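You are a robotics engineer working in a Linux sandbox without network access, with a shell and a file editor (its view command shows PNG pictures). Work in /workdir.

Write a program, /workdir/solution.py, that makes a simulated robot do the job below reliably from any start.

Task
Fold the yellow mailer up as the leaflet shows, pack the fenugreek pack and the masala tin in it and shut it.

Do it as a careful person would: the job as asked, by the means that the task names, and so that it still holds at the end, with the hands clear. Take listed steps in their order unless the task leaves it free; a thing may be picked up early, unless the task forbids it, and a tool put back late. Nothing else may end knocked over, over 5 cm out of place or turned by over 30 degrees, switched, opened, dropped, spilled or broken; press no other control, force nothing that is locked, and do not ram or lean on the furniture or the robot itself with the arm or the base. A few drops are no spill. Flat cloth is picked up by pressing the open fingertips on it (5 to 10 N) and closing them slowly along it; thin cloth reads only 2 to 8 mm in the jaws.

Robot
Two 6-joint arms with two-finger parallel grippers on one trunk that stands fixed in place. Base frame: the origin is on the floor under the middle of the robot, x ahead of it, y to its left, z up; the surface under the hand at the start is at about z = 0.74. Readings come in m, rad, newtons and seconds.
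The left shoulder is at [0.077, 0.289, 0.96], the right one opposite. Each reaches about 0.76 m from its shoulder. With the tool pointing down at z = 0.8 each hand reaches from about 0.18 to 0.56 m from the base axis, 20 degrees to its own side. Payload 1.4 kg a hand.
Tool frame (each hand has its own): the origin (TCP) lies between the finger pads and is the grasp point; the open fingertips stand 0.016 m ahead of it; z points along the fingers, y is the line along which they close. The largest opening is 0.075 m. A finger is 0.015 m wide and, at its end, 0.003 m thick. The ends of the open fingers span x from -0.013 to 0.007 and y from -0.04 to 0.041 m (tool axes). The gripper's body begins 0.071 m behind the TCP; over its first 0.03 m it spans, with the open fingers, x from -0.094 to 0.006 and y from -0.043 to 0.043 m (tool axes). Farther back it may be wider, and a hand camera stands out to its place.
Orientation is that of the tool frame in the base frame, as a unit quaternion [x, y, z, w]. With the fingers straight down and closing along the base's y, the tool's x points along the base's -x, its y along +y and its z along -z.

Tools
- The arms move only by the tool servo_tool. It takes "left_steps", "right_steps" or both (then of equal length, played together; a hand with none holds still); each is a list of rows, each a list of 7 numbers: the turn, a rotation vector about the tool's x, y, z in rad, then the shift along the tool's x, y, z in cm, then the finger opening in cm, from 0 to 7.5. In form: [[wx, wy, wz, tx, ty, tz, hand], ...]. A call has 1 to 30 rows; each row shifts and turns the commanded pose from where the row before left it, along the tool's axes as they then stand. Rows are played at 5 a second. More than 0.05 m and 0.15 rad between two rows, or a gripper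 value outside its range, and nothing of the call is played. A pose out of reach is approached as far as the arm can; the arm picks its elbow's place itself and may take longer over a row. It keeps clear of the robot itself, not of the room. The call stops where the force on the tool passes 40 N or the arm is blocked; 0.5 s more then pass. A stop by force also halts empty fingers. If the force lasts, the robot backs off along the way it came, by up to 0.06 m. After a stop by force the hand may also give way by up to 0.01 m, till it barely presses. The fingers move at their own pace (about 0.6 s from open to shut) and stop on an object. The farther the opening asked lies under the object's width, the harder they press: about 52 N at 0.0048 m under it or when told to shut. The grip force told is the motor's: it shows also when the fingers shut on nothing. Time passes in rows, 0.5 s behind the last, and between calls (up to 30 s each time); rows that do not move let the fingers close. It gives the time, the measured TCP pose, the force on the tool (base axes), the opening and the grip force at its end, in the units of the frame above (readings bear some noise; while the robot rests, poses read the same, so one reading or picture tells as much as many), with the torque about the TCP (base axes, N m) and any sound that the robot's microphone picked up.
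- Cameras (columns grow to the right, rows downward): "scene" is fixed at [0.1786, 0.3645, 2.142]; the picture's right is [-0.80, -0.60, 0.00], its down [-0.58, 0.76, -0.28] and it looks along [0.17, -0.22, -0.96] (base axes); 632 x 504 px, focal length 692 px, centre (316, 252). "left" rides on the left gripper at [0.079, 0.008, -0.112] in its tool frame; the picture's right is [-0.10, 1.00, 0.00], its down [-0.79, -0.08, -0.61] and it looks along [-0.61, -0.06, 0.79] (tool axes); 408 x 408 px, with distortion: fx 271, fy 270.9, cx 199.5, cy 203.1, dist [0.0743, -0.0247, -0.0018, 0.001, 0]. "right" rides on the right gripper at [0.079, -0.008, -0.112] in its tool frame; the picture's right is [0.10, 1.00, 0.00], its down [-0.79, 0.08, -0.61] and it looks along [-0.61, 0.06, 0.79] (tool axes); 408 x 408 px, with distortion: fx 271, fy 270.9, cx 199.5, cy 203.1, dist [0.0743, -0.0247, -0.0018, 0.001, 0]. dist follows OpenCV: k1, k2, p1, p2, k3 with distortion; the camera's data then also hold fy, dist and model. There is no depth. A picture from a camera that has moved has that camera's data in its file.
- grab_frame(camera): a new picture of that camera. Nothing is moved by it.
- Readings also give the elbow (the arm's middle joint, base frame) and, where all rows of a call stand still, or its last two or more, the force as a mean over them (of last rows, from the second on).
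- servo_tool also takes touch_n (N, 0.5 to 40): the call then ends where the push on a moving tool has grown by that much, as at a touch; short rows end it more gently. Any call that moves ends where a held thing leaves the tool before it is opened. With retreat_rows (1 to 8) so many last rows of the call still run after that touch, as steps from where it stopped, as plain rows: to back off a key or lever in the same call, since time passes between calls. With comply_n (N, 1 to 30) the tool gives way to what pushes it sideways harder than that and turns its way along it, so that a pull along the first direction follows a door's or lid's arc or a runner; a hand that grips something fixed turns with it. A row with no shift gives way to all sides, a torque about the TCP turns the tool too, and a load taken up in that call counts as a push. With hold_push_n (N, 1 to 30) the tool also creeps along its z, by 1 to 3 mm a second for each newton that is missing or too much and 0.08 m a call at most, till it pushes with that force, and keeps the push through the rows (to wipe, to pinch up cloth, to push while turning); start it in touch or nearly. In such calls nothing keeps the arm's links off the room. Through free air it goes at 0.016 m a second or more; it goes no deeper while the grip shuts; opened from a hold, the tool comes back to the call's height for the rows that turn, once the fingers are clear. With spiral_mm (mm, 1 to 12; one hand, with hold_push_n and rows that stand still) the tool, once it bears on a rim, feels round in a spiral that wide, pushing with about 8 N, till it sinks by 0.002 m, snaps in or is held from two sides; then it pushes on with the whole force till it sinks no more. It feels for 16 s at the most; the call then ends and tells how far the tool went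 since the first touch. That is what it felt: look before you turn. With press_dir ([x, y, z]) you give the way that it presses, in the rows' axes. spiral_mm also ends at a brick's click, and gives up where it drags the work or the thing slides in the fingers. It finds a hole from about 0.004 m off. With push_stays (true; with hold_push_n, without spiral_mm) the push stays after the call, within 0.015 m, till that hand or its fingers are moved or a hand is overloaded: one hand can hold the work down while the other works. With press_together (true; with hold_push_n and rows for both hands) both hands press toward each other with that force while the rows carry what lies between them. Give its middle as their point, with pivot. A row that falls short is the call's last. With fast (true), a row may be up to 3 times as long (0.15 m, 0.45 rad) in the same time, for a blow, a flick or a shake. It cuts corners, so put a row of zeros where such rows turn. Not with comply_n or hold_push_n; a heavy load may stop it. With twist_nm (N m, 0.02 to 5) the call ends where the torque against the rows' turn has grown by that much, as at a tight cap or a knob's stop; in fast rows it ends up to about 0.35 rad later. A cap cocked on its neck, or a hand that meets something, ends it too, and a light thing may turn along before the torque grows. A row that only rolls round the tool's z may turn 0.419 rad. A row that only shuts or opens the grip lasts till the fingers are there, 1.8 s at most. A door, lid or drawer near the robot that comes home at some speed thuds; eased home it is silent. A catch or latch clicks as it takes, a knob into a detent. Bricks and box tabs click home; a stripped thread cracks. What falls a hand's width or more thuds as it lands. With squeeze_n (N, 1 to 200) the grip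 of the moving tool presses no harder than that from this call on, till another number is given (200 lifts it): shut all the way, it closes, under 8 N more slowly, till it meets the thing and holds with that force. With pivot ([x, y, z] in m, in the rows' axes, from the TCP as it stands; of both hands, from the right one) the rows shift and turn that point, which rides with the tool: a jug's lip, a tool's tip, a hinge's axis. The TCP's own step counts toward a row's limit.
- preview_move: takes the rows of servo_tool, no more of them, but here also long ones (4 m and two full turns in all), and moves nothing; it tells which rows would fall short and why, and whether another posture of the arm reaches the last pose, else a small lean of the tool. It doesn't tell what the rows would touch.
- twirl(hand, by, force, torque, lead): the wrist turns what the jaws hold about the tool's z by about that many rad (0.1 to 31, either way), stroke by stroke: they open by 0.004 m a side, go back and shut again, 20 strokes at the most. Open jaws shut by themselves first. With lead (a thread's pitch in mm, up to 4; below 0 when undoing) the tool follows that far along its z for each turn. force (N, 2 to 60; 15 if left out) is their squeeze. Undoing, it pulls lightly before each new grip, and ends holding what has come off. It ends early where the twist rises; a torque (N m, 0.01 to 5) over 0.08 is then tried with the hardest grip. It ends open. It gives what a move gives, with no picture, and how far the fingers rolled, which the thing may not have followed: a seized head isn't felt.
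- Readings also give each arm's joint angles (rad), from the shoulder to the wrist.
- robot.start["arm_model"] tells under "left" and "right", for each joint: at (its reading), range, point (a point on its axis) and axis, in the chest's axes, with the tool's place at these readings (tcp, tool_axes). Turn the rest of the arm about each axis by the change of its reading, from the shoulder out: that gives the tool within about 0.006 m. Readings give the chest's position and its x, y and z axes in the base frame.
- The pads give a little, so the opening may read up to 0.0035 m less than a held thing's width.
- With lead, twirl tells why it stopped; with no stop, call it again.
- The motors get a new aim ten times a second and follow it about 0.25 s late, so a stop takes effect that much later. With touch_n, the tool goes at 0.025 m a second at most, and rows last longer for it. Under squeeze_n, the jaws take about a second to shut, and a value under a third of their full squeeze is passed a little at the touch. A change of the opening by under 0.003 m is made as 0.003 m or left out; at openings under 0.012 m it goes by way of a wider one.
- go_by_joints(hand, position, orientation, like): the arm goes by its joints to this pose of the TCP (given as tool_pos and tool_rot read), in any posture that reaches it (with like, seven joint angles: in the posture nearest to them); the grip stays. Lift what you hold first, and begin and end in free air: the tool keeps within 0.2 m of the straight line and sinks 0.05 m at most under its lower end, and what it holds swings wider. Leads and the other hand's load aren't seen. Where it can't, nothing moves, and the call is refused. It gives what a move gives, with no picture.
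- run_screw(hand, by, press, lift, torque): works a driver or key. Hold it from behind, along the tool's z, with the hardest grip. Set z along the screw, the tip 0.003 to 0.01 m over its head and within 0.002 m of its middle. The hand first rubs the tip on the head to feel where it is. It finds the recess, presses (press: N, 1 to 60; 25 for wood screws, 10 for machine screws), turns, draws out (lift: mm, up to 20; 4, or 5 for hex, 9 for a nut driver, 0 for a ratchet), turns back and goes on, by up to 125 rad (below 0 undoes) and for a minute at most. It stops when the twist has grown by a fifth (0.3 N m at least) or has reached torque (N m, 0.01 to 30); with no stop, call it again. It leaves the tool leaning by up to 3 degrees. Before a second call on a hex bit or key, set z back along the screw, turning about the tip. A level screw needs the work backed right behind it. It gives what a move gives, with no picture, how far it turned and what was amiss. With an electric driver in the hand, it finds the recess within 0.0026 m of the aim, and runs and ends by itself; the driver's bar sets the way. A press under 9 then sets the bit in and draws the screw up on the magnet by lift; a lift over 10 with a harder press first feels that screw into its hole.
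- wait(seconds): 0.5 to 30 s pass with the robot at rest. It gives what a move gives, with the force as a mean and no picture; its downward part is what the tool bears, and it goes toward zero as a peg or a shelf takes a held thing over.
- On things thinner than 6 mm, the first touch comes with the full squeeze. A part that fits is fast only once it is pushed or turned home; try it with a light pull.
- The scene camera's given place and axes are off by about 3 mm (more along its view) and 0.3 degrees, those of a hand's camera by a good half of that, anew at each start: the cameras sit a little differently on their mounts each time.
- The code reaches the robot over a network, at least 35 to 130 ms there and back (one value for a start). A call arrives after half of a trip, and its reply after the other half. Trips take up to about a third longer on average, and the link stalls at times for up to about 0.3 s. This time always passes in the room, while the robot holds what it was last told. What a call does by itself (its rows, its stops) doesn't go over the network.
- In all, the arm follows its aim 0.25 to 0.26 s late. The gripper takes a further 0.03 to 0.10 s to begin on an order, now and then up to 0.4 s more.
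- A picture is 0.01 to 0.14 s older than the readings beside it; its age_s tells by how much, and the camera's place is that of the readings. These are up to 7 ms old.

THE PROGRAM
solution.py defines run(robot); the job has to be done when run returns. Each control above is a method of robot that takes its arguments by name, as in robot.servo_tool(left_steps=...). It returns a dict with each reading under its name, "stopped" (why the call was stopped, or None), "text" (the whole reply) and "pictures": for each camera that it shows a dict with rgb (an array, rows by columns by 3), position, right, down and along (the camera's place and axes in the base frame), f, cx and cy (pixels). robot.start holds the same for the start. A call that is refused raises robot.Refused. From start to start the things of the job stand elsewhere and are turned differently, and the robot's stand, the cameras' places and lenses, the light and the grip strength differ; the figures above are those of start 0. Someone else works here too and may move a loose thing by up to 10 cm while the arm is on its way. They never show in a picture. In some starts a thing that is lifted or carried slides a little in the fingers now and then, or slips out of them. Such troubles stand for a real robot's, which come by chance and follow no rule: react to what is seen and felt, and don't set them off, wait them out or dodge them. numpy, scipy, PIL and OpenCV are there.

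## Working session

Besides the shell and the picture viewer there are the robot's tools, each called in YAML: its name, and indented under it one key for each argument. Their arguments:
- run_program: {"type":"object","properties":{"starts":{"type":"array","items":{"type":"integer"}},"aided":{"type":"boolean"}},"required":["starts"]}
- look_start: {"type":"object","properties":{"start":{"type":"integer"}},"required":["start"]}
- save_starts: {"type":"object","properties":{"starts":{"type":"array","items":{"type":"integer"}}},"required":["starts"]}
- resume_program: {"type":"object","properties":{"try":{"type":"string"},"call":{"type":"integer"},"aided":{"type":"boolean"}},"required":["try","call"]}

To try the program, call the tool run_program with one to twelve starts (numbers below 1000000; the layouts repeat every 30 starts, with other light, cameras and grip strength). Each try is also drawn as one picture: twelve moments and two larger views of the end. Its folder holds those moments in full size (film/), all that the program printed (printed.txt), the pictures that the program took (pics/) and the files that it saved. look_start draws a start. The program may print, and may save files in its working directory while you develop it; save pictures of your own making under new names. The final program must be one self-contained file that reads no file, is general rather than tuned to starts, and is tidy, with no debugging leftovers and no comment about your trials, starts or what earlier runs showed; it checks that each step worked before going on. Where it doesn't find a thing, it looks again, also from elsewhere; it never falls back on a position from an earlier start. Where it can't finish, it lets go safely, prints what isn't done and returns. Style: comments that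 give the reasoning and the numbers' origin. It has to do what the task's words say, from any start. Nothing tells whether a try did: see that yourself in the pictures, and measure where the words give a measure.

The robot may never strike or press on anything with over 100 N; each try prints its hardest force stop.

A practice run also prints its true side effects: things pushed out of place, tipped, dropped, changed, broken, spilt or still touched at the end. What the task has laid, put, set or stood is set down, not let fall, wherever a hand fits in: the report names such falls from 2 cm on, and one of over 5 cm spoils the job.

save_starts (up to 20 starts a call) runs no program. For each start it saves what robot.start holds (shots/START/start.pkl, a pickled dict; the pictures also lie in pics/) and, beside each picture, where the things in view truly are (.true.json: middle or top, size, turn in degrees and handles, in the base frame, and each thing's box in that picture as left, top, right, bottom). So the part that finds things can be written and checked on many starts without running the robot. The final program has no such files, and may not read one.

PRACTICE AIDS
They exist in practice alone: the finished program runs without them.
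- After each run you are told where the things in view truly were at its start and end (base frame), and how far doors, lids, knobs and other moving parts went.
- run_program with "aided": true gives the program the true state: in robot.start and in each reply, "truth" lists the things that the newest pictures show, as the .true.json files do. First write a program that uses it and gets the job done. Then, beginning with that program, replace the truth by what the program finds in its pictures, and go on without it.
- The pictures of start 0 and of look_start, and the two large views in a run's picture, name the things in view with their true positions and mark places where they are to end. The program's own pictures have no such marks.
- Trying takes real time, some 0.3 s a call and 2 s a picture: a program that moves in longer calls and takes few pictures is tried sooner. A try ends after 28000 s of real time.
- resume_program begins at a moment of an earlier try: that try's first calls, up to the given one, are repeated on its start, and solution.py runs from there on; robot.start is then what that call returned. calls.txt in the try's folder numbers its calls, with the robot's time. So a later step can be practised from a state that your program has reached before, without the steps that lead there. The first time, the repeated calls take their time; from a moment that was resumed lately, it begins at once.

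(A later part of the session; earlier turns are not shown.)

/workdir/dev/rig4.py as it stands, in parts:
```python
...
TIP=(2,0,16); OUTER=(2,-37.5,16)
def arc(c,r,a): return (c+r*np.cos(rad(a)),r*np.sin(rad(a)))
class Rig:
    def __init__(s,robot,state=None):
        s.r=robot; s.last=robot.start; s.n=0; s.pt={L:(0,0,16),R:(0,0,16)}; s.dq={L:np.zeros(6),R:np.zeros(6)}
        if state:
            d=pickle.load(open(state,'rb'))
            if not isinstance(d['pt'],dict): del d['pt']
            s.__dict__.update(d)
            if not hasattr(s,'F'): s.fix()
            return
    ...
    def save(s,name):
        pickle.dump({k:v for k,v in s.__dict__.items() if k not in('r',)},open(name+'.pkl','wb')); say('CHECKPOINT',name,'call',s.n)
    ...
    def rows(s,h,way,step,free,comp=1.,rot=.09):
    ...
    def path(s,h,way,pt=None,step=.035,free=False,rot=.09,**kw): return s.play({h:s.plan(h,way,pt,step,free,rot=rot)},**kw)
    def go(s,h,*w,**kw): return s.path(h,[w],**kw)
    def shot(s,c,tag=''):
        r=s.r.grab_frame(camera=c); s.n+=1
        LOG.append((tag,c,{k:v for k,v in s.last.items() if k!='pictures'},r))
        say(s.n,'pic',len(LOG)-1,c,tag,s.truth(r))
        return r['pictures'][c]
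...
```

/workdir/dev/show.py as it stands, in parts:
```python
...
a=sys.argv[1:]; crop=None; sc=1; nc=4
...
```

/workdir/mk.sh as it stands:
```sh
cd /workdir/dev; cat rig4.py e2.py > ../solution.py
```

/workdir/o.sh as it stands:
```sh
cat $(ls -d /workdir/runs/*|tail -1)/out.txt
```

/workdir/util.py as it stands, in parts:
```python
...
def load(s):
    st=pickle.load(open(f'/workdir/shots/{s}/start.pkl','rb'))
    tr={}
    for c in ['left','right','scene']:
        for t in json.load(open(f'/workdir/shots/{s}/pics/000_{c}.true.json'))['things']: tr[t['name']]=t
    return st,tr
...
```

run_program:
  starts: [19]
  aided: true

```text
start 19: the program ran to its end; ended at 31 s after 20 calls; force stops 0; side effects: spice mailer is still touched; picture: runs/024_start19/film.png
truly, at the start (base frame, m): yellow mailer middle [0.354, 0.083, 0.741], turned -92.0 degrees; fenugreek pack middle [0.507, -0.314, 0.758], turned -88.0 degrees; yellow mailer inside top [0.358, 0.083, 0.743], turned -92.0 degrees; masala tin middle [0.413, -0.318, 0.758], turned -88.0 degrees; yellow mailer front wall middle [0.261, 0.086, 0.741], turned to 0.0 degrees (shut 90.0, open 0.0); yellow mailer right front ear middle [0.258, -0.042, 0.741], turned to -0.0 degrees (shut 90.0, open 0.0); yellow mailer right outer wall middle [0.35, -0.052, 0.741], turned to 0.0 degrees (shut 90.0, open 0.0); yellow mailer left front ear middle [0.266, 0.213, 0.741], turned to -0.0 degrees (shut 90.0, open 0.0); yellow mailer right inner wall middle [0.348, -0.121, 0.741], turned to 0.0 degrees (shut 90.0, open 0.0); yellow mailer right wall top middle [0.349, -0.087, 0.741], turned to 0.0 degrees (shut 90.0, open 0.0); yellow mailer left outer wall middle [0.358, 0.218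, 0.741], turned to 0.0 degrees (shut 90.0, open 0.0); yellow mailer back wall middle [0.447, 0.08, 0.741], turned to -0.0 degrees (shut 90.0, open 0.0); bamboo board middle [0.46, -0.316, 0.744], turned -88.0 degrees; yellow mailer right back ear middle [0.442, -0.047, 0.741], turned to 0.0 degrees (shut 90.0, open 0.0); yellow mailer left wall top middle [0.359, 0.253, 0.741], turned to 0.0 degrees (shut 90.0, open 0.0); yellow mailer left back ear middle [0.45, 0.208, 0.741], turned to 0.0 degrees (shut 90.0, open 0.0)
truly, at the end (base frame, m): yellow mailer middle [0.357, 0.081, 0.741], turned -94.0 degrees; fenugreek pack middle [0.507, -0.314, 0.758], turned -88.0 degrees; yellow mailer inside top [0.361, 0.081, 0.743], turned -94.0 degrees; masala tin middle [0.413, -0.318, 0.758], turned -88.0 degrees; yellow mailer front wall middle [0.264, 0.088, 0.742], turned to 0.0 degrees (shut 90.0, open 0.0); yellow mailer right outer wall middle [0.347, -0.054, 0.742], turned to 0.0 degrees (shut 90.0, open 0.0); yellow mailer back wall middle [0.45, 0.074, 0.742], turned to 0.0 degrees (shut 90.0, open 0.0); yellow mailer right front ear middle [0.256, -0.039, 0.742], turned to 0.0 degrees (shut 90.0, open 0.0); yellow mailer left outer wall middle [0.366, 0.216, 0.742], turned to 0.0 degrees (shut 90.0, open 0.0); yellow mailer left wall top middle [0.369, 0.25, 0.742], turned to -0.0 degrees (shut 90.0, open 0.0); yellow mailer right wall top middle [0.344, -0.088, 0.742], turned to -0.0 degrees (shut 90.0, open 0.0); yellow mailer right back ear middle [0.439, -0.053, 0.742], turned to 0.0 degrees (shut 90.0, open 0.0); yellow mailer left inner wall middle [0.371, 0.285, 0.742], turned to -0.0 degrees (shut 90.0, open 0.0); yellow mailer left back ear middle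 [0.457, 0.201, 0.742], turned to 0.0 degrees (shut 90.0, open 0.0); yellow mailer left front ear middle [0.274, 0.215, 0.742], turned to 0.0 degrees (shut 90.0, open 0.0); yellow mailer right inner wall middle [0.342, -0.123, 0.742], turned to -0.0 degrees (shut 90.0, open 0.0)
truly, parts that move: yellow mailer front wall turns from 90 (shut) to 0 (open) degrees: 0 at the start, 0 to 0 on the way, 0 at the end; yellow mailer right front ear turns from 90 (shut) to 0 (open) degrees: -0 at the start, -0 to -0 on the way, 0 at the end; yellow mailer right outer wall turns from 90 (shut) to 0 (open) degrees: 0 at the start, 0 to 0 on the way, 0 at the end; yellow mailer left front ear turns from 90 (shut) to 0 (open) degrees: -0 at the start, -0 to -0 on the way, 0 at the end; yellow mailer right inner wall turns from 90 (shut) to 0 (open) degrees: 0 at the start, 0 to 0 on the way, -0 at the end; yellow mailer right wall top turns from 90 (shut) to 0 (open) degrees: 0 at the start, 0 to 0 on the way, -0 at the end; yellow mailer left outer wall turns from 90 (shut) to 0 (open) degrees: 0 at the start, 0 to 0 on the way, 0 at the end; yellow mailer back wall turns from 90 (shut) to 0 (open) degrees: -0 at the start, -0 to -0 on the way, 0 at the end
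```

```bash
sh /workdir/o.sh
```

```text
1 l 151 2 200.6 r 0 0 0 F -0 -4 -2 w75 | r 299 2 197.8 r -0 -0 -0 F 0 0 1 w75 |  
2 l 30 -32 149.5 r -0 1 -0 F -1 -1 1 w75 |  
3 pic 0 left cal 
cal left [-0.675 -2.007 -0.435] 0.2822624484947748
4 l 232 59 168.3 r -0 -0 0 F 0 -4 -0 w75 | r 30 -34 150.2 r -0 -0 0 F 5 -5 -1 w75 |  
5 pic 1 right cal 
cal right [-1.45   2.768  0.351] 0.29097670722044316
6 l 149 192 38.8 r -0 -0 -0 F 0 -6 -0 w75 | r 23 -18 24.6 r -1 -1 -0 F -0 -0 1 w0 |  
7 r 20 -16 3.3 r -0 -0 -0 F 0 0 2 w0 |  
8 r 25 -18 -1.3 r -1 -1 -0 F 1 -1 21 w0 |  
CHECKPOINT a call 8
9 l 150 193 -3.1 r -0 -0 0 F -1 -5 6 w75 |  
10 l 132 199 -2.3 r 1 -2 -0 F -5 -5 1 w75 | B 1 2 -0 -2 
11 l 108 171 72.6 r -0 -6 -2 F 2 6 -1 w75 | B 1 2 -0 -2 LLW=1.1
12 pic 2 scene  LLW=1.1
13 l 180 170 69.7 r -1 0 0 F -0 6 -1 w75 | B 1 2 -0 -2 LLW=1.1
14 pic 3 scene  LLW=1.1
CHECKPOINT b call 14
15 l 203 170 96.4 r -0 0 0 F 1 -6 0 w0 | B 1 2 -0 -2 LLW=1.1
16 l 131 193 -0.1 r -1 1 1 F -4 5 0 w0 | B 2 3 -0 -2 
17 l 125 129 113.2 r -0 0 -0 F -0 4 -0 w0 | B 2 3 -0 -2 
18 pic 4 scene  
19 l 126 15 125.3 r -0 0 -0 F -1 4 -2 w0 | B 2 3 -0 -2 
20 pic 5 scene  
CHECKPOINT c call 20
```

```bash
cd /workdir/dev; cat > e2.py <<'EOF'
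def main(robot):
    g=Rig(robot,'/workdir/runs/024_start19/a.pkl')
    H=(75,32,-5)
    g.path(R,[(20,-15,15,H),(10,42,15,H),(10,42,1.5,H)],quiet=True); g.go(R,10,42,1.5,H,0,(0,0,-22))
    g.save('a')
    o=(0,0,7)
    g.path(L,[(153,195,10,o),(153,195,-1.5,o),(153,195,-1.5,o,None,(0,0,-3))],OUTER,step=.01); g.shot(L)
    g.go(L,146,195,-1.5,o,None,(-5,0,-2),step=.004); g.shot(L)
    for w in(-1.5,2,6,12,20):
        g.go(L,146,195,w,o,None,(-5,0,0),step=.004); g.shot(L)
EOF
sh ../mk.sh; cat show.py
```

```text
import sys,pickle,glob,cv2,numpy as np
# usage: show.py run idx... [-c x0,y0,x1,y1] [-s scale] [-n cols]
a=sys.argv[1:]; crop=None; sc=1; nc=4
for f in ('-c','-s','-n'):
    if f in a:
        i=a.index(f); v=a[i+1]; del a[i:i+2]
        if f=='-c': crop=list(map(int,v.split(',')))
        if f=='-s': sc=float(v)
        if f=='-n': nc=int(v)
d=sorted(glob.glob('/workdir/runs/*'))[-1] if a[0]=='-' else glob.glob(f'/workdir/runs/{int(a[0]):03d}_*')[0]
LOG=pickle.load(open(d+'/log.pkl','rb'))[1]
ims=[]
for i in (map(int,a[1:]) if len(a)>1 else range(len(LOG))):
    tag,c,rd,r=LOG[i][:4]; im=r['pictures'][c]['rgb'][...,::-1]
    if c=='scene':
        sys.path.insert(0,'/workdir'); from util import project
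        tr={t['name']:t for t in r.get('truth',[])}
        p=tr['yellow mailer']['centre'] if 'yellow mailer' in tr else [.38,.1,.74]
        q=project(r['pictures'][c],np.array(p)+[0,0,.03]); f=r['pictures'][c]['f']/np.linalg.norm(np.array(p)-r['pictures'][c]['position'])
        k=408/(f*.56); im=cv2.warpAffine(im,np.array([[k,0,204-k*q[0]],[0,k,204-k*q[1]]]),(408,408),flags=cv2.INTER_CUBIC)
    if crop: im=im[crop[1]:crop[3],crop[0]:crop[2]]
    im=cv2.resize(im,None,fx=sc,fy=sc,interpolation=cv2.INTER_CUBIC); im=(255*(im/255.)**.8).astype(np.uint8)
    cv2.putText(im,f'{i} {c[0]} {tag}',(4,16),0,.55,(0,0,255),2); ims.append(im)
while len(ims)%nc and len(ims)>nc: ims.append(ims[0]*0)
cv2.imwrite('/workdir/v/a.png',np.vstack([np.hstack(ims[k:k+nc]) for k in range(0,len(ims),nc)]))
```

resume_program:
  try: "runs/024_start19"
  call: 8
  aided: true

```text
start 19: the program crashed; ended at 19 s after 2 calls; force stops 0; side effects: spice mailer is still touched; picture: runs/025_start19/film.png
truly, at the start (base frame, m): yellow mailer middle [0.354, 0.083, 0.741], turned -92.0 degrees; fenugreek pack middle [0.507, -0.314, 0.758], turned -88.0 degrees; yellow mailer inside top [0.358, 0.083, 0.743], turned -92.0 degrees; masala tin middle [0.413, -0.318, 0.758], turned -88.0 degrees; yellow mailer front wall middle [0.261, 0.086, 0.741], turned to 0.0 degrees (shut 90.0, open 0.0); yellow mailer right front ear middle [0.258, -0.042, 0.741], turned to -0.0 degrees (shut 90.0, open 0.0); yellow mailer right outer wall middle [0.35, -0.052, 0.741], turned to 0.0 degrees (shut 90.0, open 0.0); yellow mailer left front ear middle [0.266, 0.213, 0.741], turned to -0.0 degrees (shut 90.0, open 0.0); yellow mailer right inner wall middle [0.348, -0.121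, 0.741], turned to 0.0 degrees (shut 90.0, open 0.0); yellow mailer right wall top middle [0.349, -0.087, 0.741], turned to 0.0 degrees (shut 90.0, open 0.0); yellow mailer left outer wall middle [0.358, 0.218, 0.741], turned to 0.0 degrees (shut 90.0, open 0.0); yellow mailer back wall middle [0.447, 0.08, 0.741], turned to -0.0 degrees (shut 90.0, open 0.0); bamboo board middle [0.46, -0.316, 0.744], turned -88.0 degrees; yellow mailer right back ear middle [0.442, -0.047, 0.741], turned to 0.0 degrees (shut 90.0, open 0.0); yellow mailer left wall top middle [0.359, 0.253, 0.741], turned to 0.0 degrees (shut 90.0, open 0.0); yellow mailer left back ear middle [0.45, 0.208, 0.741], turned to 0.0 degrees (shut 90.0, open 0.0)
truly, at the end (base frame, m): yellow mailer middle [0.354, 0.084, 0.741], turned -92.0 degrees; fenugreek pack middle [0.507, -0.314, 0.758], turned -88.0 degrees; yellow mailer inside top [0.358, 0.084, 0.743], turned -92.0 degrees; masala tin middle [0.413, -0.318, 0.758], turned -88.0 degrees; yellow mailer back wall middle [0.448, 0.081, 0.742], turned to 0.0 degrees (shut 90.0, open 0.0); yellow mailer left lid wing middle [0.543, 0.193, 0.742], turned to 0.0 degrees (shut 90.0, open 0.0); yellow mailer left back ear middle [0.45, 0.208, 0.742], turned to 0.0 degrees (shut 90.0, open 0.0); yellow mailer right back ear middle [0.442, -0.047, 0.742], turned to 0.0 degrees (shut 90.0, open 0.0); yellow mailer right outer wall middle [0.35, -0.051, 0.742], turned to 0.0 degrees (shut 90.0, open 0.0); yellow mailer front wall middle [0.262, 0.087, 0.742], turned to 0.0 degrees (shut 90.0, open 0.0); yellow mailer lid middle [0.539, 0.078, 0.742], turned to -0.0 degrees (shut 90.0, open 0.0); yellow mailer right wall top middle [0.349, -0.086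, 0.742], turned to -0.0 degrees (shut 90.0, open 0.0); yellow mailer left outer wall middle [0.359, 0.219, 0.742], turned to 0.0 degrees (shut 90.0, open 0.0); yellow mailer right front ear middle [0.259, -0.041, 0.742], turned to 0.0 degrees (shut 90.0, open 0.0); yellow mailer right lid wing middle [0.536, -0.037, 0.742], turned to 0.0 degrees (shut 90.0, open 0.0); yellow mailer tuck flap middle [0.627, 0.075, 0.741], turned to 0.0 degrees (shut 90.0, open 0.0)
truly, parts that move: yellow mailer front wall turns from 90 (shut) to 0 (open) degrees: 0 at the start, 0 to 0 on the way, 0 at the end; yellow mailer right front ear turns from 90 (shut) to 0 (open) degrees: -0 at the start, -0 to -0 on the way, 0 at the end; yellow mailer right outer wall turns from 90 (shut) to 0 (open) degrees: 0 at the start, 0 to 0 on the way, 0 at the end; yellow mailer left front ear turns from 90 (shut) to 0 (open) degrees: -0 at the start, -0 to -0 on the way, 0 at the end; yellow mailer right inner wall turns from 90 (shut) to 0 (open) degrees: 0 at the start, 0 to 0 on the way, -0 at the end; yellow mailer right wall top turns from 90 (shut) to 0 (open) degrees: 0 at the start, 0 to 0 on the way, -0 at the end; yellow mailer left outer wall turns from 90 (shut) to 0 (open) degrees: 0 at the start, 0 to 0 on the way, 0 at the end; yellow mailer back wall turns from 90 (shut) to 0 (open) degrees: -0 at the start, -0 to -0 on the way, 0 at the end
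Traceback (most recent call last):
  File "solution.py", line 115, in run
    try: main(robot)
         ~~~~^^^^^^^
  File "solution.py", line 123, in main
    g.path(L,[(153,195,10,o),(153,195,-1.5,o),(153,195,-1.5,o,None,(0,0,-3))],OUTER,step=.01); g.shot(L)
    ~~~~~~^^^^^^^^^^^^^^^^^^^^^^^^^^^^^^^^^^^^^^^^^^^^^^^^^^^^^^^^^^^^^^^^^^^^^^^^^^^^^^^^^^^
  File "solution.py", line 102, in path
    def path(s,h,way,pt=None,step=.035,free=False,rot=.09,**kw): return s.play({h:s.plan(h,way,pt,step,free,rot=rot)},**kw)
                                                                                  ~~~~~~^^^^^^^^^^^^^^^^^^^^^^^^^^^^
  File "solution.py", line 99, in plan
    return s.rows(h,W,step,free,**kw)
           ~~~~~~^^^^^^^^^^^^^^^^^^^^
  File "solution.py", line 65, in rows
    if e>1e-3 or (c<K.rng[:,0]).any() or (c>K.rng[:,1]).any(): raise Exception(f'reach {h} {p0} {q} {e}')
                                                               ^^^^^^^^^^^^^^^^^^^^^^^^^^^^^^^^^^^^^^^^^^
Exception: reach left [0.555 0.239 0.758] [0.151 1.519 0.118 1.468 1.466 0.089] 0.006162352969648621
```

```bash
sh /workdir/o.sh
```

```text
!! ['stopped in row 6 (right hand): the arm was blocked (hand on something outside); the commanded pose is now the measured one']
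10 r 11 44 2.8 r 0 0 0 F 1 -0 6 w0 |  
CHECKPOINT a call 10
```

```bash
cd /workdir/dev; cat > dry.py <<'EOF'
import sys,os,json,pickle,runpy
os.makedirs('/tmp/dry',exist_ok=True); os.chdir('/tmp/dry'); sys.path.insert(0,'/workdir')
from util import load
G=runpy.run_path('/workdir/solution.py'); Rig=G['Rig']; np=G['np']
st,tr=load(int(sys.argv[1]) if len(sys.argv)>1 else 19); st['truth']=list(tr.values()) if isinstance(tr,dict) else tr
class Rb: start=st; Refused=Exception
T=[0]
def play(s,rows,**kw): T[0]+=max(map(len,rows.values()))*.2+.9; return s.last
Rig.play=play; Rig.shot=lambda *a,**k:None; Rig.wait=lambda *a:None; Rig.cal=lambda *a:None; Rig.save=lambda *a:None; Rig.qm=lambda s,h:s.qd[h] if h in getattr(s,'qd',{}) else np.array(st[h+'_joint angles'])[G['J6']]
Rig.read=lambda s,h:s.K[h].fk(s.qd[h]); Rig.dry=True
G['main'](Rb()); print('dry ok %.0f s'%T[0])
EOF
cat > ../mk.sh <<'EOF'
cd /workdir/dev; cat rig4.py e2.py > ../solution.py; python3 dry.py $1 2>&1 | grep -v '^ *[~^]' | tail -n 12 | grep -v 'in path\|in plan\|in rows\|in go\|def \|return s\|raise Ex'
EOF
grep -n "def load" -A8 ../util.py
cat > e2.py <<'EOF'
def main(robot):
    g=Rig(robot,'/workdir/runs/024_start19/a.pkl')
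    H=(75,32,-5)
    g.path(R,[(20,-15,15,H),(10,42,15,H),(10,42,1.5,H)],quiet=True); g.go(R,5,46,1.5,H,0,(0,0,-16))
    g.save('a')
    o=(0,12,7)
    g.path(L,[(153,195,10,o),(153,195,-1.5,o),(153,195,-1.5,o,None,(0,0,-3))],OUTER,step=.01); g.shot(L)
    g.go(L,146,195,-1.5,o,None,(-5,0,-2),step=.004); g.shot(L)
    for w in(-1.5,2,6,12,20):
        g.go(L,146,195,w,o,None,(-5,0,0),step=.004); g.shot(L)
EOF
sh ../mk.sh
```

```text
2:def load(s):
3-    st=pickle.load(open(f'/workdir/shots/{s}/start.pkl','rb'))
4-    tr={}
5-    for c in ['left','right','scene']:
6-        for t in json.load(open(f'/workdir/shots/{s}/pics/000_{c}.true.json'))['things']: tr[t['name']]=t
7-    return st,tr
8-def project(cam,P):
9-    P=np.asarray(P,float); d=P-np.array(cam['position'])
10-    x=d@np.array(cam['right']); y=d@np.array(cam['down']); z=d@np.array(cam['along'])
dry ok 15 s
```

resume_program:
  try: "runs/024_start19"
  call: 8
  aided: true

```text
start 19: the program ran to its end; ended at 30 s after 16 calls; force stops 0; side effects: spice mailer is still touched; spice mailer left dust is still touched; picture: runs/026_start19/film.png
truly, at the start (base frame, m): yellow mailer middle [0.354, 0.083, 0.741], turned -92.0 degrees; fenugreek pack middle [0.507, -0.314, 0.758], turned -88.0 degrees; yellow mailer inside top [0.358, 0.083, 0.743], turned -92.0 degrees; masala tin middle [0.413, -0.318, 0.758], turned -88.0 degrees; yellow mailer front wall middle [0.261, 0.086, 0.741], turned to 0.0 degrees (shut 90.0, open 0.0); yellow mailer right front ear middle [0.258, -0.042, 0.741], turned to -0.0 degrees (shut 90.0, open 0.0); yellow mailer right outer wall middle [0.35, -0.052, 0.741], turned to 0.0 degrees (shut 90.0, open 0.0); yellow mailer left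 front ear middle [0.266, 0.213, 0.741], turned to -0.0 degrees (shut 90.0, open 0.0); yellow mailer right inner wall middle [0.348, -0.121, 0.741], turned to 0.0 degrees (shut 90.0, open 0.0); yellow mailer right wall top middle [0.349, -0.087, 0.741], turned to 0.0 degrees (shut 90.0, open 0.0); yellow mailer left outer wall middle [0.358, 0.218, 0.741], turned to 0.0 degrees (shut 90.0, open 0.0); yellow mailer back wall middle [0.447, 0.08, 0.741], turned to -0.0 degrees (shut 90.0, open 0.0); bamboo board middle [0.46, -0.316, 0.744], turned -88.0 degrees; yellow mailer right back ear middle [0.442, -0.047, 0.741], turned to 0.0 degrees (shut 90.0, open 0.0); yellow mailer left wall top middle [0.359, 0.253, 0.741], turned to 0.0 degrees (shut 90.0, open 0.0); yellow mailer left back ear middle [0.45, 0.208, 0.741], turned to 0.0 degrees (shut 90.0, open 0.0)
truly, at the end (base frame, m): yellow mailer middle [0.355, 0.084, 0.741], turned -92.0 degrees; fenugreek pack middle [0.507, -0.314, 0.758], turned -88.0 degrees; yellow mailer inside top [0.359, 0.084, 0.743], turned -92.0 degrees; masala tin middle [0.413, -0.318, 0.758], turned -88.0 degrees; yellow mailer left lid wing middle [0.544, 0.192, 0.748], turned to 6.9 degrees (shut 90.0, open 0.0); yellow mailer back wall middle [0.448, 0.08, 0.742], turned to 1.5 degrees (shut 90.0, open 0.0); yellow mailer left back ear middle [0.451, 0.208, 0.742], turned to 0.0 degrees (shut 90.0, open 0.0); yellow mailer lid middle [0.539, 0.077, 0.745], turned to 0.2 degrees (shut 90.0, open 0.0); yellow mailer right back ear middle [0.442, -0.047, 0.742], turned to 0.0 degrees (shut 90.0, open 0.0); yellow mailer right outer wall middle [0.35, -0.051, 0.742], turned to 0.0 degrees (shut 90.0, open 0.0); yellow mailer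 front wall middle [0.262, 0.087, 0.742], turned to 0.0 degrees (shut 90.0, open 0.0); yellow mailer tuck flap middle [0.627, 0.074, 0.748], turned to -0.0 degrees (shut 90.0, open 0.0); yellow mailer right wall top middle [0.348, -0.086, 0.742], turned to -0.0 degrees (shut 90.0, open 0.0); yellow mailer left outer wall middle [0.36, 0.219, 0.742], turned to 0.0 degrees (shut 90.0, open 0.0); yellow mailer right front ear middle [0.258, -0.04, 0.742], turned to 0.0 degrees (shut 90.0, open 0.0); yellow mailer right lid wing middle [0.536, -0.039, 0.745], turned to 0.0 degrees (shut 90.0, open 0.0)
truly, parts that move: yellow mailer front wall turns from 90 (shut) to 0 (open) degrees: 0 at the start, 0 to 0 on the way, 0 at the end; yellow mailer right front ear turns from 90 (shut) to 0 (open) degrees: -0 at the start, -0 to -0 on the way, 0 at the end; yellow mailer right outer wall turns from 90 (shut) to 0 (open) degrees: 0 at the start, 0 to 0 on the way, 0 at the end; yellow mailer left front ear turns from 90 (shut) to 0 (open) degrees: -0 at the start, -0 to -0 on the way, 0 at the end; yellow mailer right inner wall turns from 90 (shut) to 0 (open) degrees: 0 at the start, 0 to 0 on the way, -0 at the end; yellow mailer right wall top turns from 90 (shut) to 0 (open) degrees: 0 at the start, 0 to 0 on the way, -0 at the end; yellow mailer left outer wall turns from 90 (shut) to 0 (open) degrees: 0 at the start, 0 to 0 on the way, 0 at the end; yellow mailer back wall turns from 90 (shut) to 0 (open) degrees: -0 at the start, -0 to 1.5 on the way, 1.5 at the end
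```

```bash
sh /workdir/o.sh; cd /workdir; python3 dev/show.py - 0 1 2 3 4 5 -c 60,110,220,230 -s 2.5 -n 3
```

```text
10 r 14 41 -0.6 r -0 -1 -1 F 4 -2 21 w0 |  
CHECKPOINT a call 10
11 l 151 192 -3.4 r -1 0 -0 F -2 -2 6 w75 |  
12 pic 0 left  
13 l 140 194 -1.5 r -1 -1 -0 F -6 -5 -1 w75 |  LLW=0.7
14 pic 1 left  LLW=0.7
15 l 140 194 -0.6 r -0 -1 -0 F -5 -0 -1 w75 |  LLW=0.9
16 pic 2 left  LLW=0.9
17 l 140 194 -0.2 r -0 -1 -0 F -5 2 -2 w75 |  LLW=1.2
18 pic 3 left  LLW=1.2
19 l 140 194 0.3 r -0 -1 -0 F -4 1 -2 w75 |  LLW=1.5
20 pic 4 left  LLW=1.5
21 l 140 195 2.3 r -0 -1 -0 F -4 2 -2 w75 |  LLW=4
22 pic 5 left  LLW=4
23 l 139 194 8.8 r -0 -1 -0 F -5 1 -4 w75 |  BW=1.5 LLW=7
24 pic 6 left  BW=1.5 LLW=7
```

View /workdir/v/a.png

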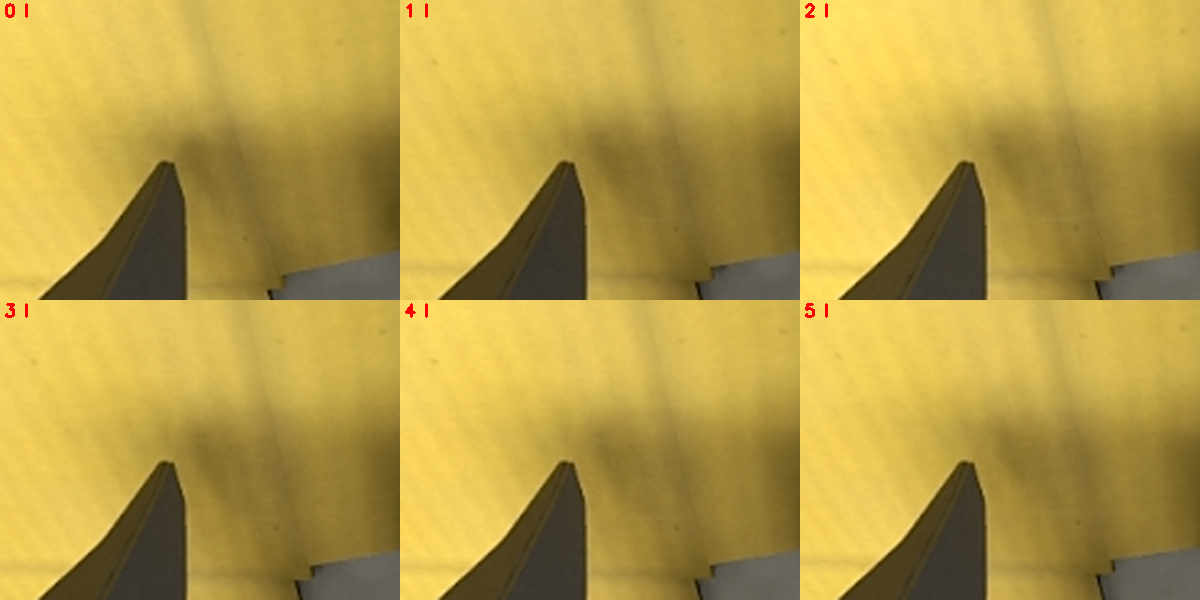

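```bash
cd /workdir/dev; cat > e2.py <<'EOF'
def main(robot):
    g=Rig(robot,'/workdir/runs/026_start19/a.pkl'); H=(75,32,-5)
    o=(0,12,7)
    g.path(L,[(153,195,10,o),(153,195,-1.5,o),(153,195,-1.5,o,None,(0,0,-3))],OUTER,step=.01)
    g.go(L,146,195,-1.5,o,None,(-5,0,-2),step=.004)
    g.go(L,146,195,5,o,None,(-4.5,0,1),step=.003)
    for a in(7,13,20,27,35):
        v,w=arc(61.5,133,a); g.go(L,145,v,w+8,(0,12+a/3,7),None,(-4,0,1.5),step=.004)
    g.shot('scene')
    g.go(L,165,v,w+8,(0,23,7)); g.shot('scene')
    g.save('b')
    o=(0,15,45)
    g.path(L,[(200,v,w+30,(0,15,20),0)],quiet=True)
    g.path(R,[(5,46,12,H),(20,-15,12,H),(20,-15,1.5,H)],quiet=True); g.go(R,16,-12,1.5,H,0,(0,0,-16))
    g.path(L,[(165,196,12,o),(124,196,5,o)],TIP)
    g.path(L,[(124,*arc(61.5,135,a),o) for a in range(10,61,10)],step=.012); g.shot('scene')
    g.path(L,[(124,*arc(61.5,135,a),o) for a in range(70,111,10)],step=.012); g.shot('scene')
    g.save('c')
    g.path(R,[(20,-15,10,H),(120,-60,25,H),(220,-80,60,H)])
    for a in(120,130,140,147):
        g.go(L,124,*arc(61.5,135,a),o,step=.008)
    g.shot('scene')
    g.path(L,[(124,*arc(61.5,135,a),o) for a in range(140,69,-10)],step=.02)
    g.go(L,200,*arc(61.5,135,70),o); g.shot('scene')
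    g.save('d')
EOF
sh ../mk.sh
```

```text
dry ok 45 s
```

resume_program:
  try: "runs/026_start19"
  call: 10
  aided: true

```text
start 19: the program ran to its end; ended at 66 s after 28 calls; force stops 0; side effects: none; picture: runs/027_start19/film.png
truly, at the start (base frame, m): yellow mailer middle [0.354, 0.083, 0.741], turned -92.0 degrees; fenugreek pack middle [0.507, -0.314, 0.758], turned -88.0 degrees; yellow mailer inside top [0.358, 0.083, 0.743], turned -92.0 degrees; masala tin middle [0.413, -0.318, 0.758], turned -88.0 degrees; yellow mailer front wall middle [0.261, 0.086, 0.741], turned to 0.0 degrees (shut 90.0, open 0.0); yellow mailer right front ear middle [0.258, -0.042, 0.741], turned to -0.0 degrees (shut 90.0, open 0.0); yellow mailer right outer wall middle [0.35, -0.052, 0.741], turned to 0.0 degrees (shut 90.0, open 0.0); yellow mailer left front ear middle [0.266, 0.213, 0.741], turned to -0.0 degrees (shut 90.0, open 0.0); yellow mailer right inner wall middle [0.348, -0.121, 0.741], turned to 0.0 degrees (shut 90.0, open 0.0); yellow mailer right wall top middle [0.349, -0.087, 0.741], turned to 0.0 degrees (shut 90.0, open 0.0); yellow mailer left outer wall middle [0.358, 0.218, 0.741], turned to 0.0 degrees (shut 90.0, open 0.0); yellow mailer back wall middle [0.447, 0.08, 0.741], turned to -0.0 degrees (shut 90.0, open 0.0); bamboo board middle [0.46, -0.316, 0.744], turned -88.0 degrees; yellow mailer right back ear middle [0.442, -0.047, 0.741], turned to 0.0 degrees (shut 90.0, open 0.0); yellow mailer left wall top middle [0.359, 0.253, 0.741], turned to 0.0 degrees (shut 90.0, open 0.0); yellow mailer left back ear middle [0.45, 0.208, 0.741], turned to 0.0 degrees (shut 90.0, open 0.0)
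truly, at the end (base frame, m): yellow mailer middle [0.353, 0.085, 0.741], turned -93.0 degrees; fenugreek pack middle [0.507, -0.314, 0.758], turned -88.0 degrees; yellow mailer inside top [0.357, 0.085, 0.743], turned -93.0 degrees; masala tin middle [0.413, -0.318, 0.758], turned -88.0 degrees; yellow mailer right inner wall middle [0.344, -0.119, 0.742], turned to -0.0 degrees (shut 90.0, open 0.0); yellow mailer right wall top middle [0.346, -0.084, 0.742], turned to -0.0 degrees (shut 90.0, open 0.0); yellow mailer right front ear middle [0.256, -0.038, 0.742], turned to 0.0 degrees (shut 90.0, open 0.0); yellow mailer right outer wall middle [0.347, -0.05, 0.742], turned to 0.0 degrees (shut 90.0, open 0.0); yellow mailer left back ear middle [0.45, 0.209, 0.742], turned to 0.0 degrees (shut 90.0, open 0.0); yellow mailer left inner wall middle [0.362, 0.289, 0.742], turned to -0.0 degrees (shut 90.0, open 0.0); yellow mailer left wall top middle [0.361, 0.255, 0.742], turned to -0.0 degrees (shut 90.0, open 0.0); yellow mailer left outer wall middle [0.359, 0.22, 0.742], turned to 0.0 degrees (shut 90.0, open 0.0); yellow mailer left lid wing middle [0.544, 0.192, 0.741], turned to 0.0 degrees (shut 90.0, open 0.0); yellow mailer right back ear middle [0.439, -0.046, 0.742], turned to 0.0 degrees (shut 90.0, open 0.0); yellow mailer front wall middle [0.261, 0.089, 0.742], turned to 0.0 degrees (shut 90.0, open 0.0); yellow mailer left front ear middle [0.267, 0.217, 0.742], turned to 0.0 degrees (shut 90.0, open 0.0)
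truly, parts that move: yellow mailer front wall turns from 90 (shut) to 0 (open) degrees: 0 at the start, 0 to 0 on the way, 0 at the end; yellow mailer right front ear turns from 90 (shut) to 0 (open) degrees: -0 at the start, -0 to -0 on the way, 0 at the end; yellow mailer right outer wall turns from 90 (shut) to 0 (open) degrees: 0 at the start, 0 to 0 on the way, 0 at the end; yellow mailer left front ear turns from 90 (shut) to 0 (open) degrees: -0 at the start, -0 to -0 on the way, 0 at the end; yellow mailer right inner wall turns from 90 (shut) to 0 (open) degrees: 0 at the start, 0 to 0 on the way, -0 at the end; yellow mailer right wall top turns from 90 (shut) to 0 (open) degrees: 0 at the start, 0 to 0 on the way, -0 at the end; yellow mailer left outer wall turns from 90 (shut) to 0 (open) degrees: 0 at the start, 0 to 0 on the way, 0 at the end; yellow mailer back wall turns from 90 (shut) to 0 (open) degrees: -0 at the start, -0 to 4 on the way, -0 at the end
```

```bash
sh /workdir/o.sh; cd /workdir; python3 dev/show.py - -n 3
```

```text
11 l 151 191 -3.4 r -1 0 -0 F -2 -2 7 w75 |  
12 l 140 193 -2.0 r -1 -1 -0 F -6 -5 -0 w75 |  
13 l 141 194 2.6 r -1 -1 -0 F -3 -3 -2 w75 |  LLW=4
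14 l 140 192 18.7 r -0 -1 -0 F -3 6 -2 w75 |  BW=4 LLW=10 L=1.5
15 l 118 193 38.9 r 1 -3 -1 F 2 5 -1 w75 |  LLW=0.4
16 l 119 189 52.5 r 1 -3 -1 F 0 5 -1 w75 |  LLW=0.4
17 l 119 183 68.8 r 1 -4 -2 F 1 5 -0 w75 |  LLW=0.4
18 l 120 175 85.4 r 1 -4 -2 F 1 5 -0 w75 |  LLW=0.4
19 pic 0 scene  LLW=0.4
20 l 169 169 82.2 r -1 0 0 F -0 -1 -0 w75 |  LLW=0.4
21 pic 1 scene  LLW=0.4
CHECKPOINT b call 21
24 r 23 -18 -0.2 r -1 -1 -0 F 3 -1 20 w0 | B -3 -1 -0 0 LLW=0.4
25 l 125 194 0.4 r -1 1 0 F -1 5 -2 w0 | B -2 -1 -0 -1 
26 l 125 127 111.3 r -1 1 -0 F -2 3 -0 w0 | B -2 -1 -0 -1 
27 pic 2 scene  
28 l 125 14 125.0 r -0 0 -0 F -1 4 -1 w0 | B -2 -1 -0 -1 
29 pic 3 scene  
CHECKPOINT c call 29
30 r 219 -79 62.5 r 0 0 -0 F -2 1 -1 w0 | B -2 -1 -0 -1 
31 l 125 -8 115.2 r -0 0 -1 F -0 3 -2 w0 | B -2 -1 -0 -1 
32 l 124 -27 102.2 r -0 0 -1 F 0 3 1 w0 | B -2 -1 -0 -1 
33 l 125 -44 85.0 r -0 0 -0 F 0 3 -1 w0 | B -2 -1 -0 -1 
34 l 124 -54 70.8 r -0 -0 -0 F 1 0 2 w0 | B -2 -1 -0 -1 
35 pic 4 scene  
36 l 123 106 125.8 r -0 -0 0 F 1 -3 0 w0 | B -2 -1 -0 -1 
37 l 202 106 126.1 r 0 0 0 F 2 -4 1 w0 | B -2 -1 -0 -1 
38 pic 5 scene  
CHECKPOINT d call 38
```

```bash
cd /workdir/dev; cat > e2.py <<'EOF'
def main(robot):
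    g=Rig(robot,'/workdir/runs/026_start19/a.pkl'); H=(75,32,-5); H1=(50,30,0)
    g.path(R,[(5,46,15,H),(40,110,15,H1),(40,110,1.5,H1)],quiet=True); g.go(R,38,112,1.5,H1,0,(0,0,-14))
    o=(0,12,7)
    g.path(L,[(153,200,10,o),(153,200,-1.5,o),(153,200,-1.5,o,None,(0,0,-3))],OUTER,step=.01)
    g.go(L,146,200,-1.5,o,None,(-6,0,-2),step=.004)
    g.go(L,146,200,3,o,None,(-6,0,1),step=.003)
    for a,N,Z in((15,5.5,1),(25,4,.5),(35,3,.5),(45,2.5,.3)):
        u,w=arc(92,54,a); g.go(L,u,200,w-1.5,o,None,(-N,0,Z),step=.003)
    g.go(L,160,200,w,o); g.shot('scene')
    g.save('b')
    o=(0,15,45)
    g.path(L,[(200,200,w+30,(0,15,20),0)],quiet=True)
    g.path(R,[(38,112,12,H1),(20,-15,12,H),(20,-15,1.5,H)],quiet=True); g.go(R,16,-12,1.5,H,0,(0,0,-16))
    g.path(L,[(165,196,12,o),(155,196,1,o),(132,196,1,o)],TIP,step=.01)
    g.path(L,[(120,196,6,o)],step=.005)
    for a in(10,20,40,60): g.go(L,115,*arc(61.5,135,a),o,step=.012)
    g.shot('scene')
    g.path(L,[(115,*arc(61.5,135,a),o) for a in range(70,111,10)],step=.012); g.shot('scene')
    g.save('c')
    g.path(R,[(20,-15,10,H),(120,-60,25,H),(220,-80,60,H)])
    for a in(120,130,140,147):
        g.go(L,115,*arc(61.5,135,a),o,step=.008)
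    g.shot('scene')
    g.path(L,[(115,*arc(61.5,135,a),o) for a in range(140,69,-10)],step=.02)
    g.go(L,200,*arc(61.5,135,70),o); g.shot('scene')
    g.save('d')
EOF
sh ../mk.sh
```

```text
dry ok 53 s
```

resume_program:
  try: "runs/026_start19"
  call: 10
  aided: true

```text
start 19: the program ran to its end; ended at 74 s after 32 calls; force stops 0; side effects: none; picture: runs/028_start19/film.png
truly, at the start (base frame, m): yellow mailer middle [0.354, 0.083, 0.741], turned -92.0 degrees; fenugreek pack middle [0.507, -0.314, 0.758], turned -88.0 degrees; yellow mailer inside top [0.358, 0.083, 0.743], turned -92.0 degrees; masala tin middle [0.413, -0.318, 0.758], turned -88.0 degrees; yellow mailer front wall middle [0.261, 0.086, 0.741], turned to 0.0 degrees (shut 90.0, open 0.0); yellow mailer right front ear middle [0.258, -0.042, 0.741], turned to -0.0 degrees (shut 90.0, open 0.0); yellow mailer right outer wall middle [0.35, -0.052, 0.741], turned to 0.0 degrees (shut 90.0, open 0.0); yellow mailer left front ear middle [0.266, 0.213, 0.741], turned to -0.0 degrees (shut 90.0, open 0.0); yellow mailer right inner wall middle [0.348, -0.121, 0.741], turned to 0.0 degrees (shut 90.0, open 0.0); yellow mailer right wall top middle [0.349, -0.087, 0.741], turned to 0.0 degrees (shut 90.0, open 0.0); yellow mailer left outer wall middle [0.358, 0.218, 0.741], turned to 0.0 degrees (shut 90.0, open 0.0); yellow mailer back wall middle [0.447, 0.08, 0.741], turned to -0.0 degrees (shut 90.0, open 0.0); bamboo board middle [0.46, -0.316, 0.744], turned -88.0 degrees; yellow mailer right back ear middle [0.442, -0.047, 0.741], turned to 0.0 degrees (shut 90.0, open 0.0); yellow mailer left wall top middle [0.359, 0.253, 0.741], turned to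 0.0 degrees (shut 90.0, open 0.0); yellow mailer left back ear middle [0.45, 0.208, 0.741], turned to 0.0 degrees (shut 90.0, open 0.0)
truly, at the end (base frame, m): yellow mailer middle [0.35, 0.087, 0.741], turned -94.0 degrees; fenugreek pack middle [0.507, -0.314, 0.758], turned -88.0 degrees; yellow mailer inside top [0.354, 0.087, 0.743], turned -94.0 degrees; masala tin middle [0.413, -0.318, 0.758], turned -88.0 degrees; yellow mailer right inner wall middle [0.337, -0.116, 0.742], turned to -0.0 degrees (shut 90.0, open 0.0); yellow mailer right wall top middle [0.339, -0.082, 0.742], turned to -0.0 degrees (shut 90.0, open 0.0); yellow mailer right front ear middle [0.25, -0.034, 0.742], turned to 0.0 degrees (shut 90.0, open 0.0); yellow mailer right outer wall middle [0.341, -0.047, 0.742], turned to 0.0 degrees (shut 90.0, open 0.0); yellow mailer left back ear middle [0.45, 0.209, 0.742], turned to 0.0 degrees (shut 90.0, open 0.0); yellow mailer left inner wall middle [0.363, 0.291, 0.742], turned to 0.0 degrees (shut 90.0, open 0.0); yellow mailer left wall top middle [0.361, 0.257, 0.742], turned to 0.0 degrees (shut 90.0, open 0.0); yellow mailer left outer wall middle [0.359, 0.222, 0.742], turned to 0.0 degrees (shut 90.0, open 0.0); yellow mailer left lid wing middle [0.542, 0.19, 0.742], turned to 0.0 degrees (shut 90.0, open 0.0); yellow mailer right back ear middle [0.433, -0.046, 0.742], turned to 0.1 degrees (shut 90.0, open 0.0); yellow mailer front wall middle [0.257, 0.093, 0.742], turned to 0.0 degrees (shut 90.0, open 0.0); yellow mailer left front ear middle [0.267, 0.22, 0.742], turned to 0.0 degrees (shut 90.0, open 0.0)
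truly, parts that move: yellow mailer front wall turns from 90 (shut) to 0 (open) degrees: 0 at the start, 0 to 0 on the way, 0 at the end; yellow mailer right front ear turns from 90 (shut) to 0 (open) degrees: -0 at the start, -0 to -0 on the way, 0 at the end; yellow mailer right outer wall turns from 90 (shut) to 0 (open) degrees: 0 at the start, 0 to 0 on the way, 0 at the end; yellow mailer left front ear turns from 90 (shut) to 0 (open) degrees: -0 at the start, -0 to -0 on the way, 0 at the end; yellow mailer right inner wall turns from 90 (shut) to 0 (open) degrees: 0 at the start, 0 to 0 on the way, -0 at the end; yellow mailer right wall top turns from 90 (shut) to 0 (open) degrees: 0 at the start, 0 to 0 on the way, -0 at the end; yellow mailer left outer wall turns from 90 (shut) to 0 (open) degrees: 0 at the start, 0 to 0 on the way, 0 at the end; yellow mailer back wall turns from 90 (shut) to 0 (open) degrees: -0 at the start, -0 to -0 on the way, 0 at the end
```

```bash
sh /workdir/o.sh; cd /workdir; python3 dev/show.py - -n 3
```

```text
12 r 46 107 -0.5 r -1 -1 -1 F 3 -3 19 w0 |  
13 l 151 197 -3.5 r -0 0 -0 F -2 -1 7 w75 |  
14 l 139 198 -2.4 r -0 -1 -0 F -6 -3 0 w75 |  
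15 l 139 199 0.2 r 0 -1 -0 F -6 1 -1 w75 |  LLW=1.6
16 l 138 199 6.2 r -0 -1 -0 F -5 -0 -2 w75 |  LLW=8 L=0.4
17 l 139 200 11.0 r -0 -1 0 F -3 3 -3 w75 |  LLW=10 L=2.0
18 l 117 198 23.9 r -0 -2 -1 F -0 0 -2 w75 |  
19 l 115 199 29.9 r -0 -2 -1 F -1 -0 -3 w75 |  
20 l 165 196 28.6 r -1 0 0 F 0 7 0 w75 |  
21 pic 0 scene  
CHECKPOINT b call 21
24 r 25 -15 -0.3 r -0 -1 -1 F 4 -2 23 w0 | B -5 -5 -0 -1 
25 l 143 195 -2.6 r -1 1 1 F -5 6 -0 w0 | B -5 -5 -0 -1 
26 l 142 196 -2.7 r -0 2 2 F -7 4 1 w0 | B -5 -5 -0 -1 
27 l 114 191 11.8 r -1 2 0 F -1 6 -2 w0 | B -4 -4 -0 -2 
28 l 115 185 37.3 r -1 1 0 F -1 6 -2 w0 | B -4 -4 -0 -2 
29 l 118 163 78.9 r -1 1 0 F -1 6 -0 w0 | B -4 -4 -0 -2 
30 l 116 127 112.4 r -1 1 -0 F -1 2 -0 w0 | B -4 -4 -0 -2 
31 pic 1 scene  
32 l 114 14 124.4 r -0 0 -0 F -1 4 -0 w0 | B -4 -4 -0 -2 
33 pic 2 scene  
CHECKPOINT c call 33
34 r 218 -77 62.4 r 1 0 0 F -2 2 -1 w0 | B -4 -4 -0 -2 
35 l 115 -8 114.5 r -0 0 -0 F 0 4 -1 w0 | B -4 -4 -0 -2 
36 l 114 -27 101.7 r -0 0 -0 F -1 3 -1 w0 | B -4 -4 -0 -2 
37 l 115 -45 85.3 r -0 0 -0 F -0 2 -2 w0 | B -4 -4 -0 -2 
38 l 115 -55 70.3 r -0 -0 -0 F 1 1 1 w0 | B -4 -4 -0 -2 
39 pic 3 scene  
40 l 114 107 124.7 r -0 -0 -0 F 0 -5 0 w0 | B -4 -4 -0 -2 
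41 l 203 106 124.1 r -0 0 0 F 2 -4 -0 w0 | B -4 -4 -0 -2 
42 pic 4 scene  
CHECKPOINT d call 42
```

```bash
cd /workdir/dev; cat > e2.py <<'EOF'
def main(robot):
    g=Rig(robot,'/workdir/runs/026_start19/a.pkl'); H=(75,32,-5); H1=(50,30,0)
    g.path(R,[(5,46,15,H),(40,110,15,H1),(40,110,1.5,H1)],quiet=True); g.go(R,38,112,1.5,H1,0,(0,0,-14))
    for N,t in((6.5,7),(9,7),(9,14)):
        o=(0,12,t)
        g.path(L,[(153,200,10,o),(153,200,-1.5,o),(153,200,-1.5,o,None,(0,0,-3))],OUTER,step=.01,quiet=True)
        g.go(L,144,200,-1.5,o,None,(-N,0,-2),step=.004)
        for a in(5,15,25,35,45):
            u,w=arc(90,54,a); T=min(2.2,a/5); c,s=arc(0,1,a); g.go(L,u,200,w,o,None,(-N*c-T*s,0,-N*s+T*c),step=.003)
        g.go(L,160,200,w,o)
        if g.ang.get('LLW',99)>8: break
    g.save('b')
    o=(0,15,45)
    g.path(L,[(200,200,w+30,(0,15,20),0)],quiet=True)
    g.path(R,[(38,112,1.5,H1),(38,112,12,H1),(20,-15,12,H),(20,-15,1.5,H)],quiet=True); g.go(R,16,-12,1.5,H,0,(0,0,-16))
    g.path(L,[(165,196,12,o),(155,196,1,o),(132,196,1,o)],TIP,step=.01)
    g.path(L,[(120,196,6,o)],step=.005)
    if not g.dry and g.ang['LLW']<8: return
    for a in(10,20,40,60): g.go(L,115,*arc(61.5,135,a),o,step=.012)
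    g.shot('scene')
    g.path(L,[(115,*arc(61.5,135,a),o) for a in range(70,111,10)],step=.012); g.shot('scene')
    g.save('c')
    g.path(R,[(20,-15,1.5,H),(20,-15,10,H),(120,-60,25,H),(220,-80,60,H)])
    for a in(120,130,140,147):
        g.go(L,115,*arc(61.5,135,a),o,step=.008)
    g.shot('scene')
    g.path(L,[(115,*arc(61.5,135,a),o) for a in range(140,69,-10)],step=.02)
    g.go(L,200,*arc(61.5,135,70),o); g.shot('scene')
    g.save('d')
EOF
sed -i 's/^class Rig:/class Rig:\n    dry=False/' rig4.py; sh ../mk.sh
```

```text
dry ok 81 s
```

resume_program:
  try: "runs/026_start19"
  call: 10
  aided: true

```text
start 19: the program ran to its end; ended at 75 s after 31 calls; force stops 0; side effects: none; picture: runs/029_start19/film.png
truly, at the start (base frame, m): yellow mailer middle [0.354, 0.083, 0.741], turned -92.0 degrees; fenugreek pack middle [0.507, -0.314, 0.758], turned -88.0 degrees; yellow mailer inside top [0.358, 0.083, 0.743], turned -92.0 degrees; masala tin middle [0.413, -0.318, 0.758], turned -88.0 degrees; yellow mailer front wall middle [0.261, 0.086, 0.741], turned to 0.0 degrees (shut 90.0, open 0.0); yellow mailer right front ear middle [0.258, -0.042, 0.741], turned to -0.0 degrees (shut 90.0, open 0.0); yellow mailer right outer wall middle [0.35, -0.052, 0.741], turned to 0.0 degrees (shut 90.0, open 0.0); yellow mailer left front ear middle [0.266, 0.213, 0.741], turned to -0.0 degrees (shut 90.0, open 0.0); yellow mailer right inner wall middle [0.348, -0.121, 0.741], turned to 0.0 degrees (shut 90.0, open 0.0); yellow mailer right wall top middle [0.349, -0.087, 0.741], turned to 0.0 degrees (shut 90.0, open 0.0); yellow mailer left outer wall middle [0.358, 0.218, 0.741], turned to 0.0 degrees (shut 90.0, open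 0.0); yellow mailer back wall middle [0.447, 0.08, 0.741], turned to -0.0 degrees (shut 90.0, open 0.0); bamboo board middle [0.46, -0.316, 0.744], turned -88.0 degrees; yellow mailer right back ear middle [0.442, -0.047, 0.741], turned to 0.0 degrees (shut 90.0, open 0.0); yellow mailer left wall top middle [0.359, 0.253, 0.741], turned to 0.0 degrees (shut 90.0, open 0.0); yellow mailer left back ear middle [0.45, 0.208, 0.741], turned to 0.0 degrees (shut 90.0, open 0.0)
truly, at the end (base frame, m): yellow mailer middle [0.353, 0.09, 0.741], turned -94.0 degrees; fenugreek pack middle [0.507, -0.314, 0.758], turned -88.0 degrees; yellow mailer inside top [0.357, 0.09, 0.743], turned -94.0 degrees; masala tin middle [0.413, -0.318, 0.758], turned -88.0 degrees; yellow mailer right inner wall middle [0.337, -0.114, 0.742], turned to -0.0 degrees (shut 90.0, open 0.0); yellow mailer right wall top middle [0.34, -0.08, 0.742], turned to -0.0 degrees (shut 90.0, open 0.0); yellow mailer right front ear middle [0.252, -0.03, 0.742], turned to 0.0 degrees (shut 90.0, open 0.0); yellow mailer right outer wall middle [0.343, -0.045, 0.742], turned to 0.0 degrees (shut 90.0, open 0.0); yellow mailer left back ear middle [0.454, 0.21, 0.742], turned to 0.0 degrees (shut 90.0, open 0.0); yellow mailer left inner wall middle [0.369, 0.293, 0.742], turned to -0.0 degrees (shut 90.0, open 0.0); yellow mailer left wall top middle [0.366, 0.259, 0.742], turned to -0.0 degrees (shut 90.0, open 0.0); yellow mailer left outer wall middle [0.363, 0.224, 0.742], turned to 0.0 degrees (shut 90.0, open 0.0); yellow mailer left lid wing middle [0.547, 0.19, 0.749], turned to 18.1 degrees (shut 90.0, open 0.0); yellow mailer right back ear middle [0.435, -0.044, 0.742], turned to 0.0 degrees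 (shut 90.0, open 0.0); yellow mailer left front ear middle [0.271, 0.224, 0.742], turned to 0.0 degrees (shut 90.0, open 0.0); yellow mailer front wall middle [0.261, 0.097, 0.742], turned to 0.1 degrees (shut 90.0, open 0.0)
truly, parts that move: yellow mailer front wall turns from 90 (shut) to 0 (open) degrees: 0 at the start, 0 to 0.1 on the way, 0.1 at the end; yellow mailer right front ear turns from 90 (shut) to 0 (open) degrees: -0 at the start, -0 to -0 on the way, 0 at the end; yellow mailer right outer wall turns from 90 (shut) to 0 (open) degrees: 0 at the start, 0 to 0 on the way, 0 at the end; yellow mailer left front ear turns from 90 (shut) to 0 (open) degrees: -0 at the start, -0 to -0 on the way, 0 at the end; yellow mailer right inner wall turns from 90 (shut) to 0 (open) degrees: 0 at the start, 0 to 0 on the way, -0 at the end; yellow mailer right wall top turns from 90 (shut) to 0 (open) degrees: 0 at the start, 0 to 0 on the way, -0 at the end; yellow mailer left outer wall turns from 90 (shut) to 0 (open) degrees: 0 at the start, 0 to 0 on the way, 0 at the end; yellow mailer back wall turns from 90 (shut) to 0 (open) degrees: -0 at the start, -0 to 6.1 on the way, 0.2 at the end
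```

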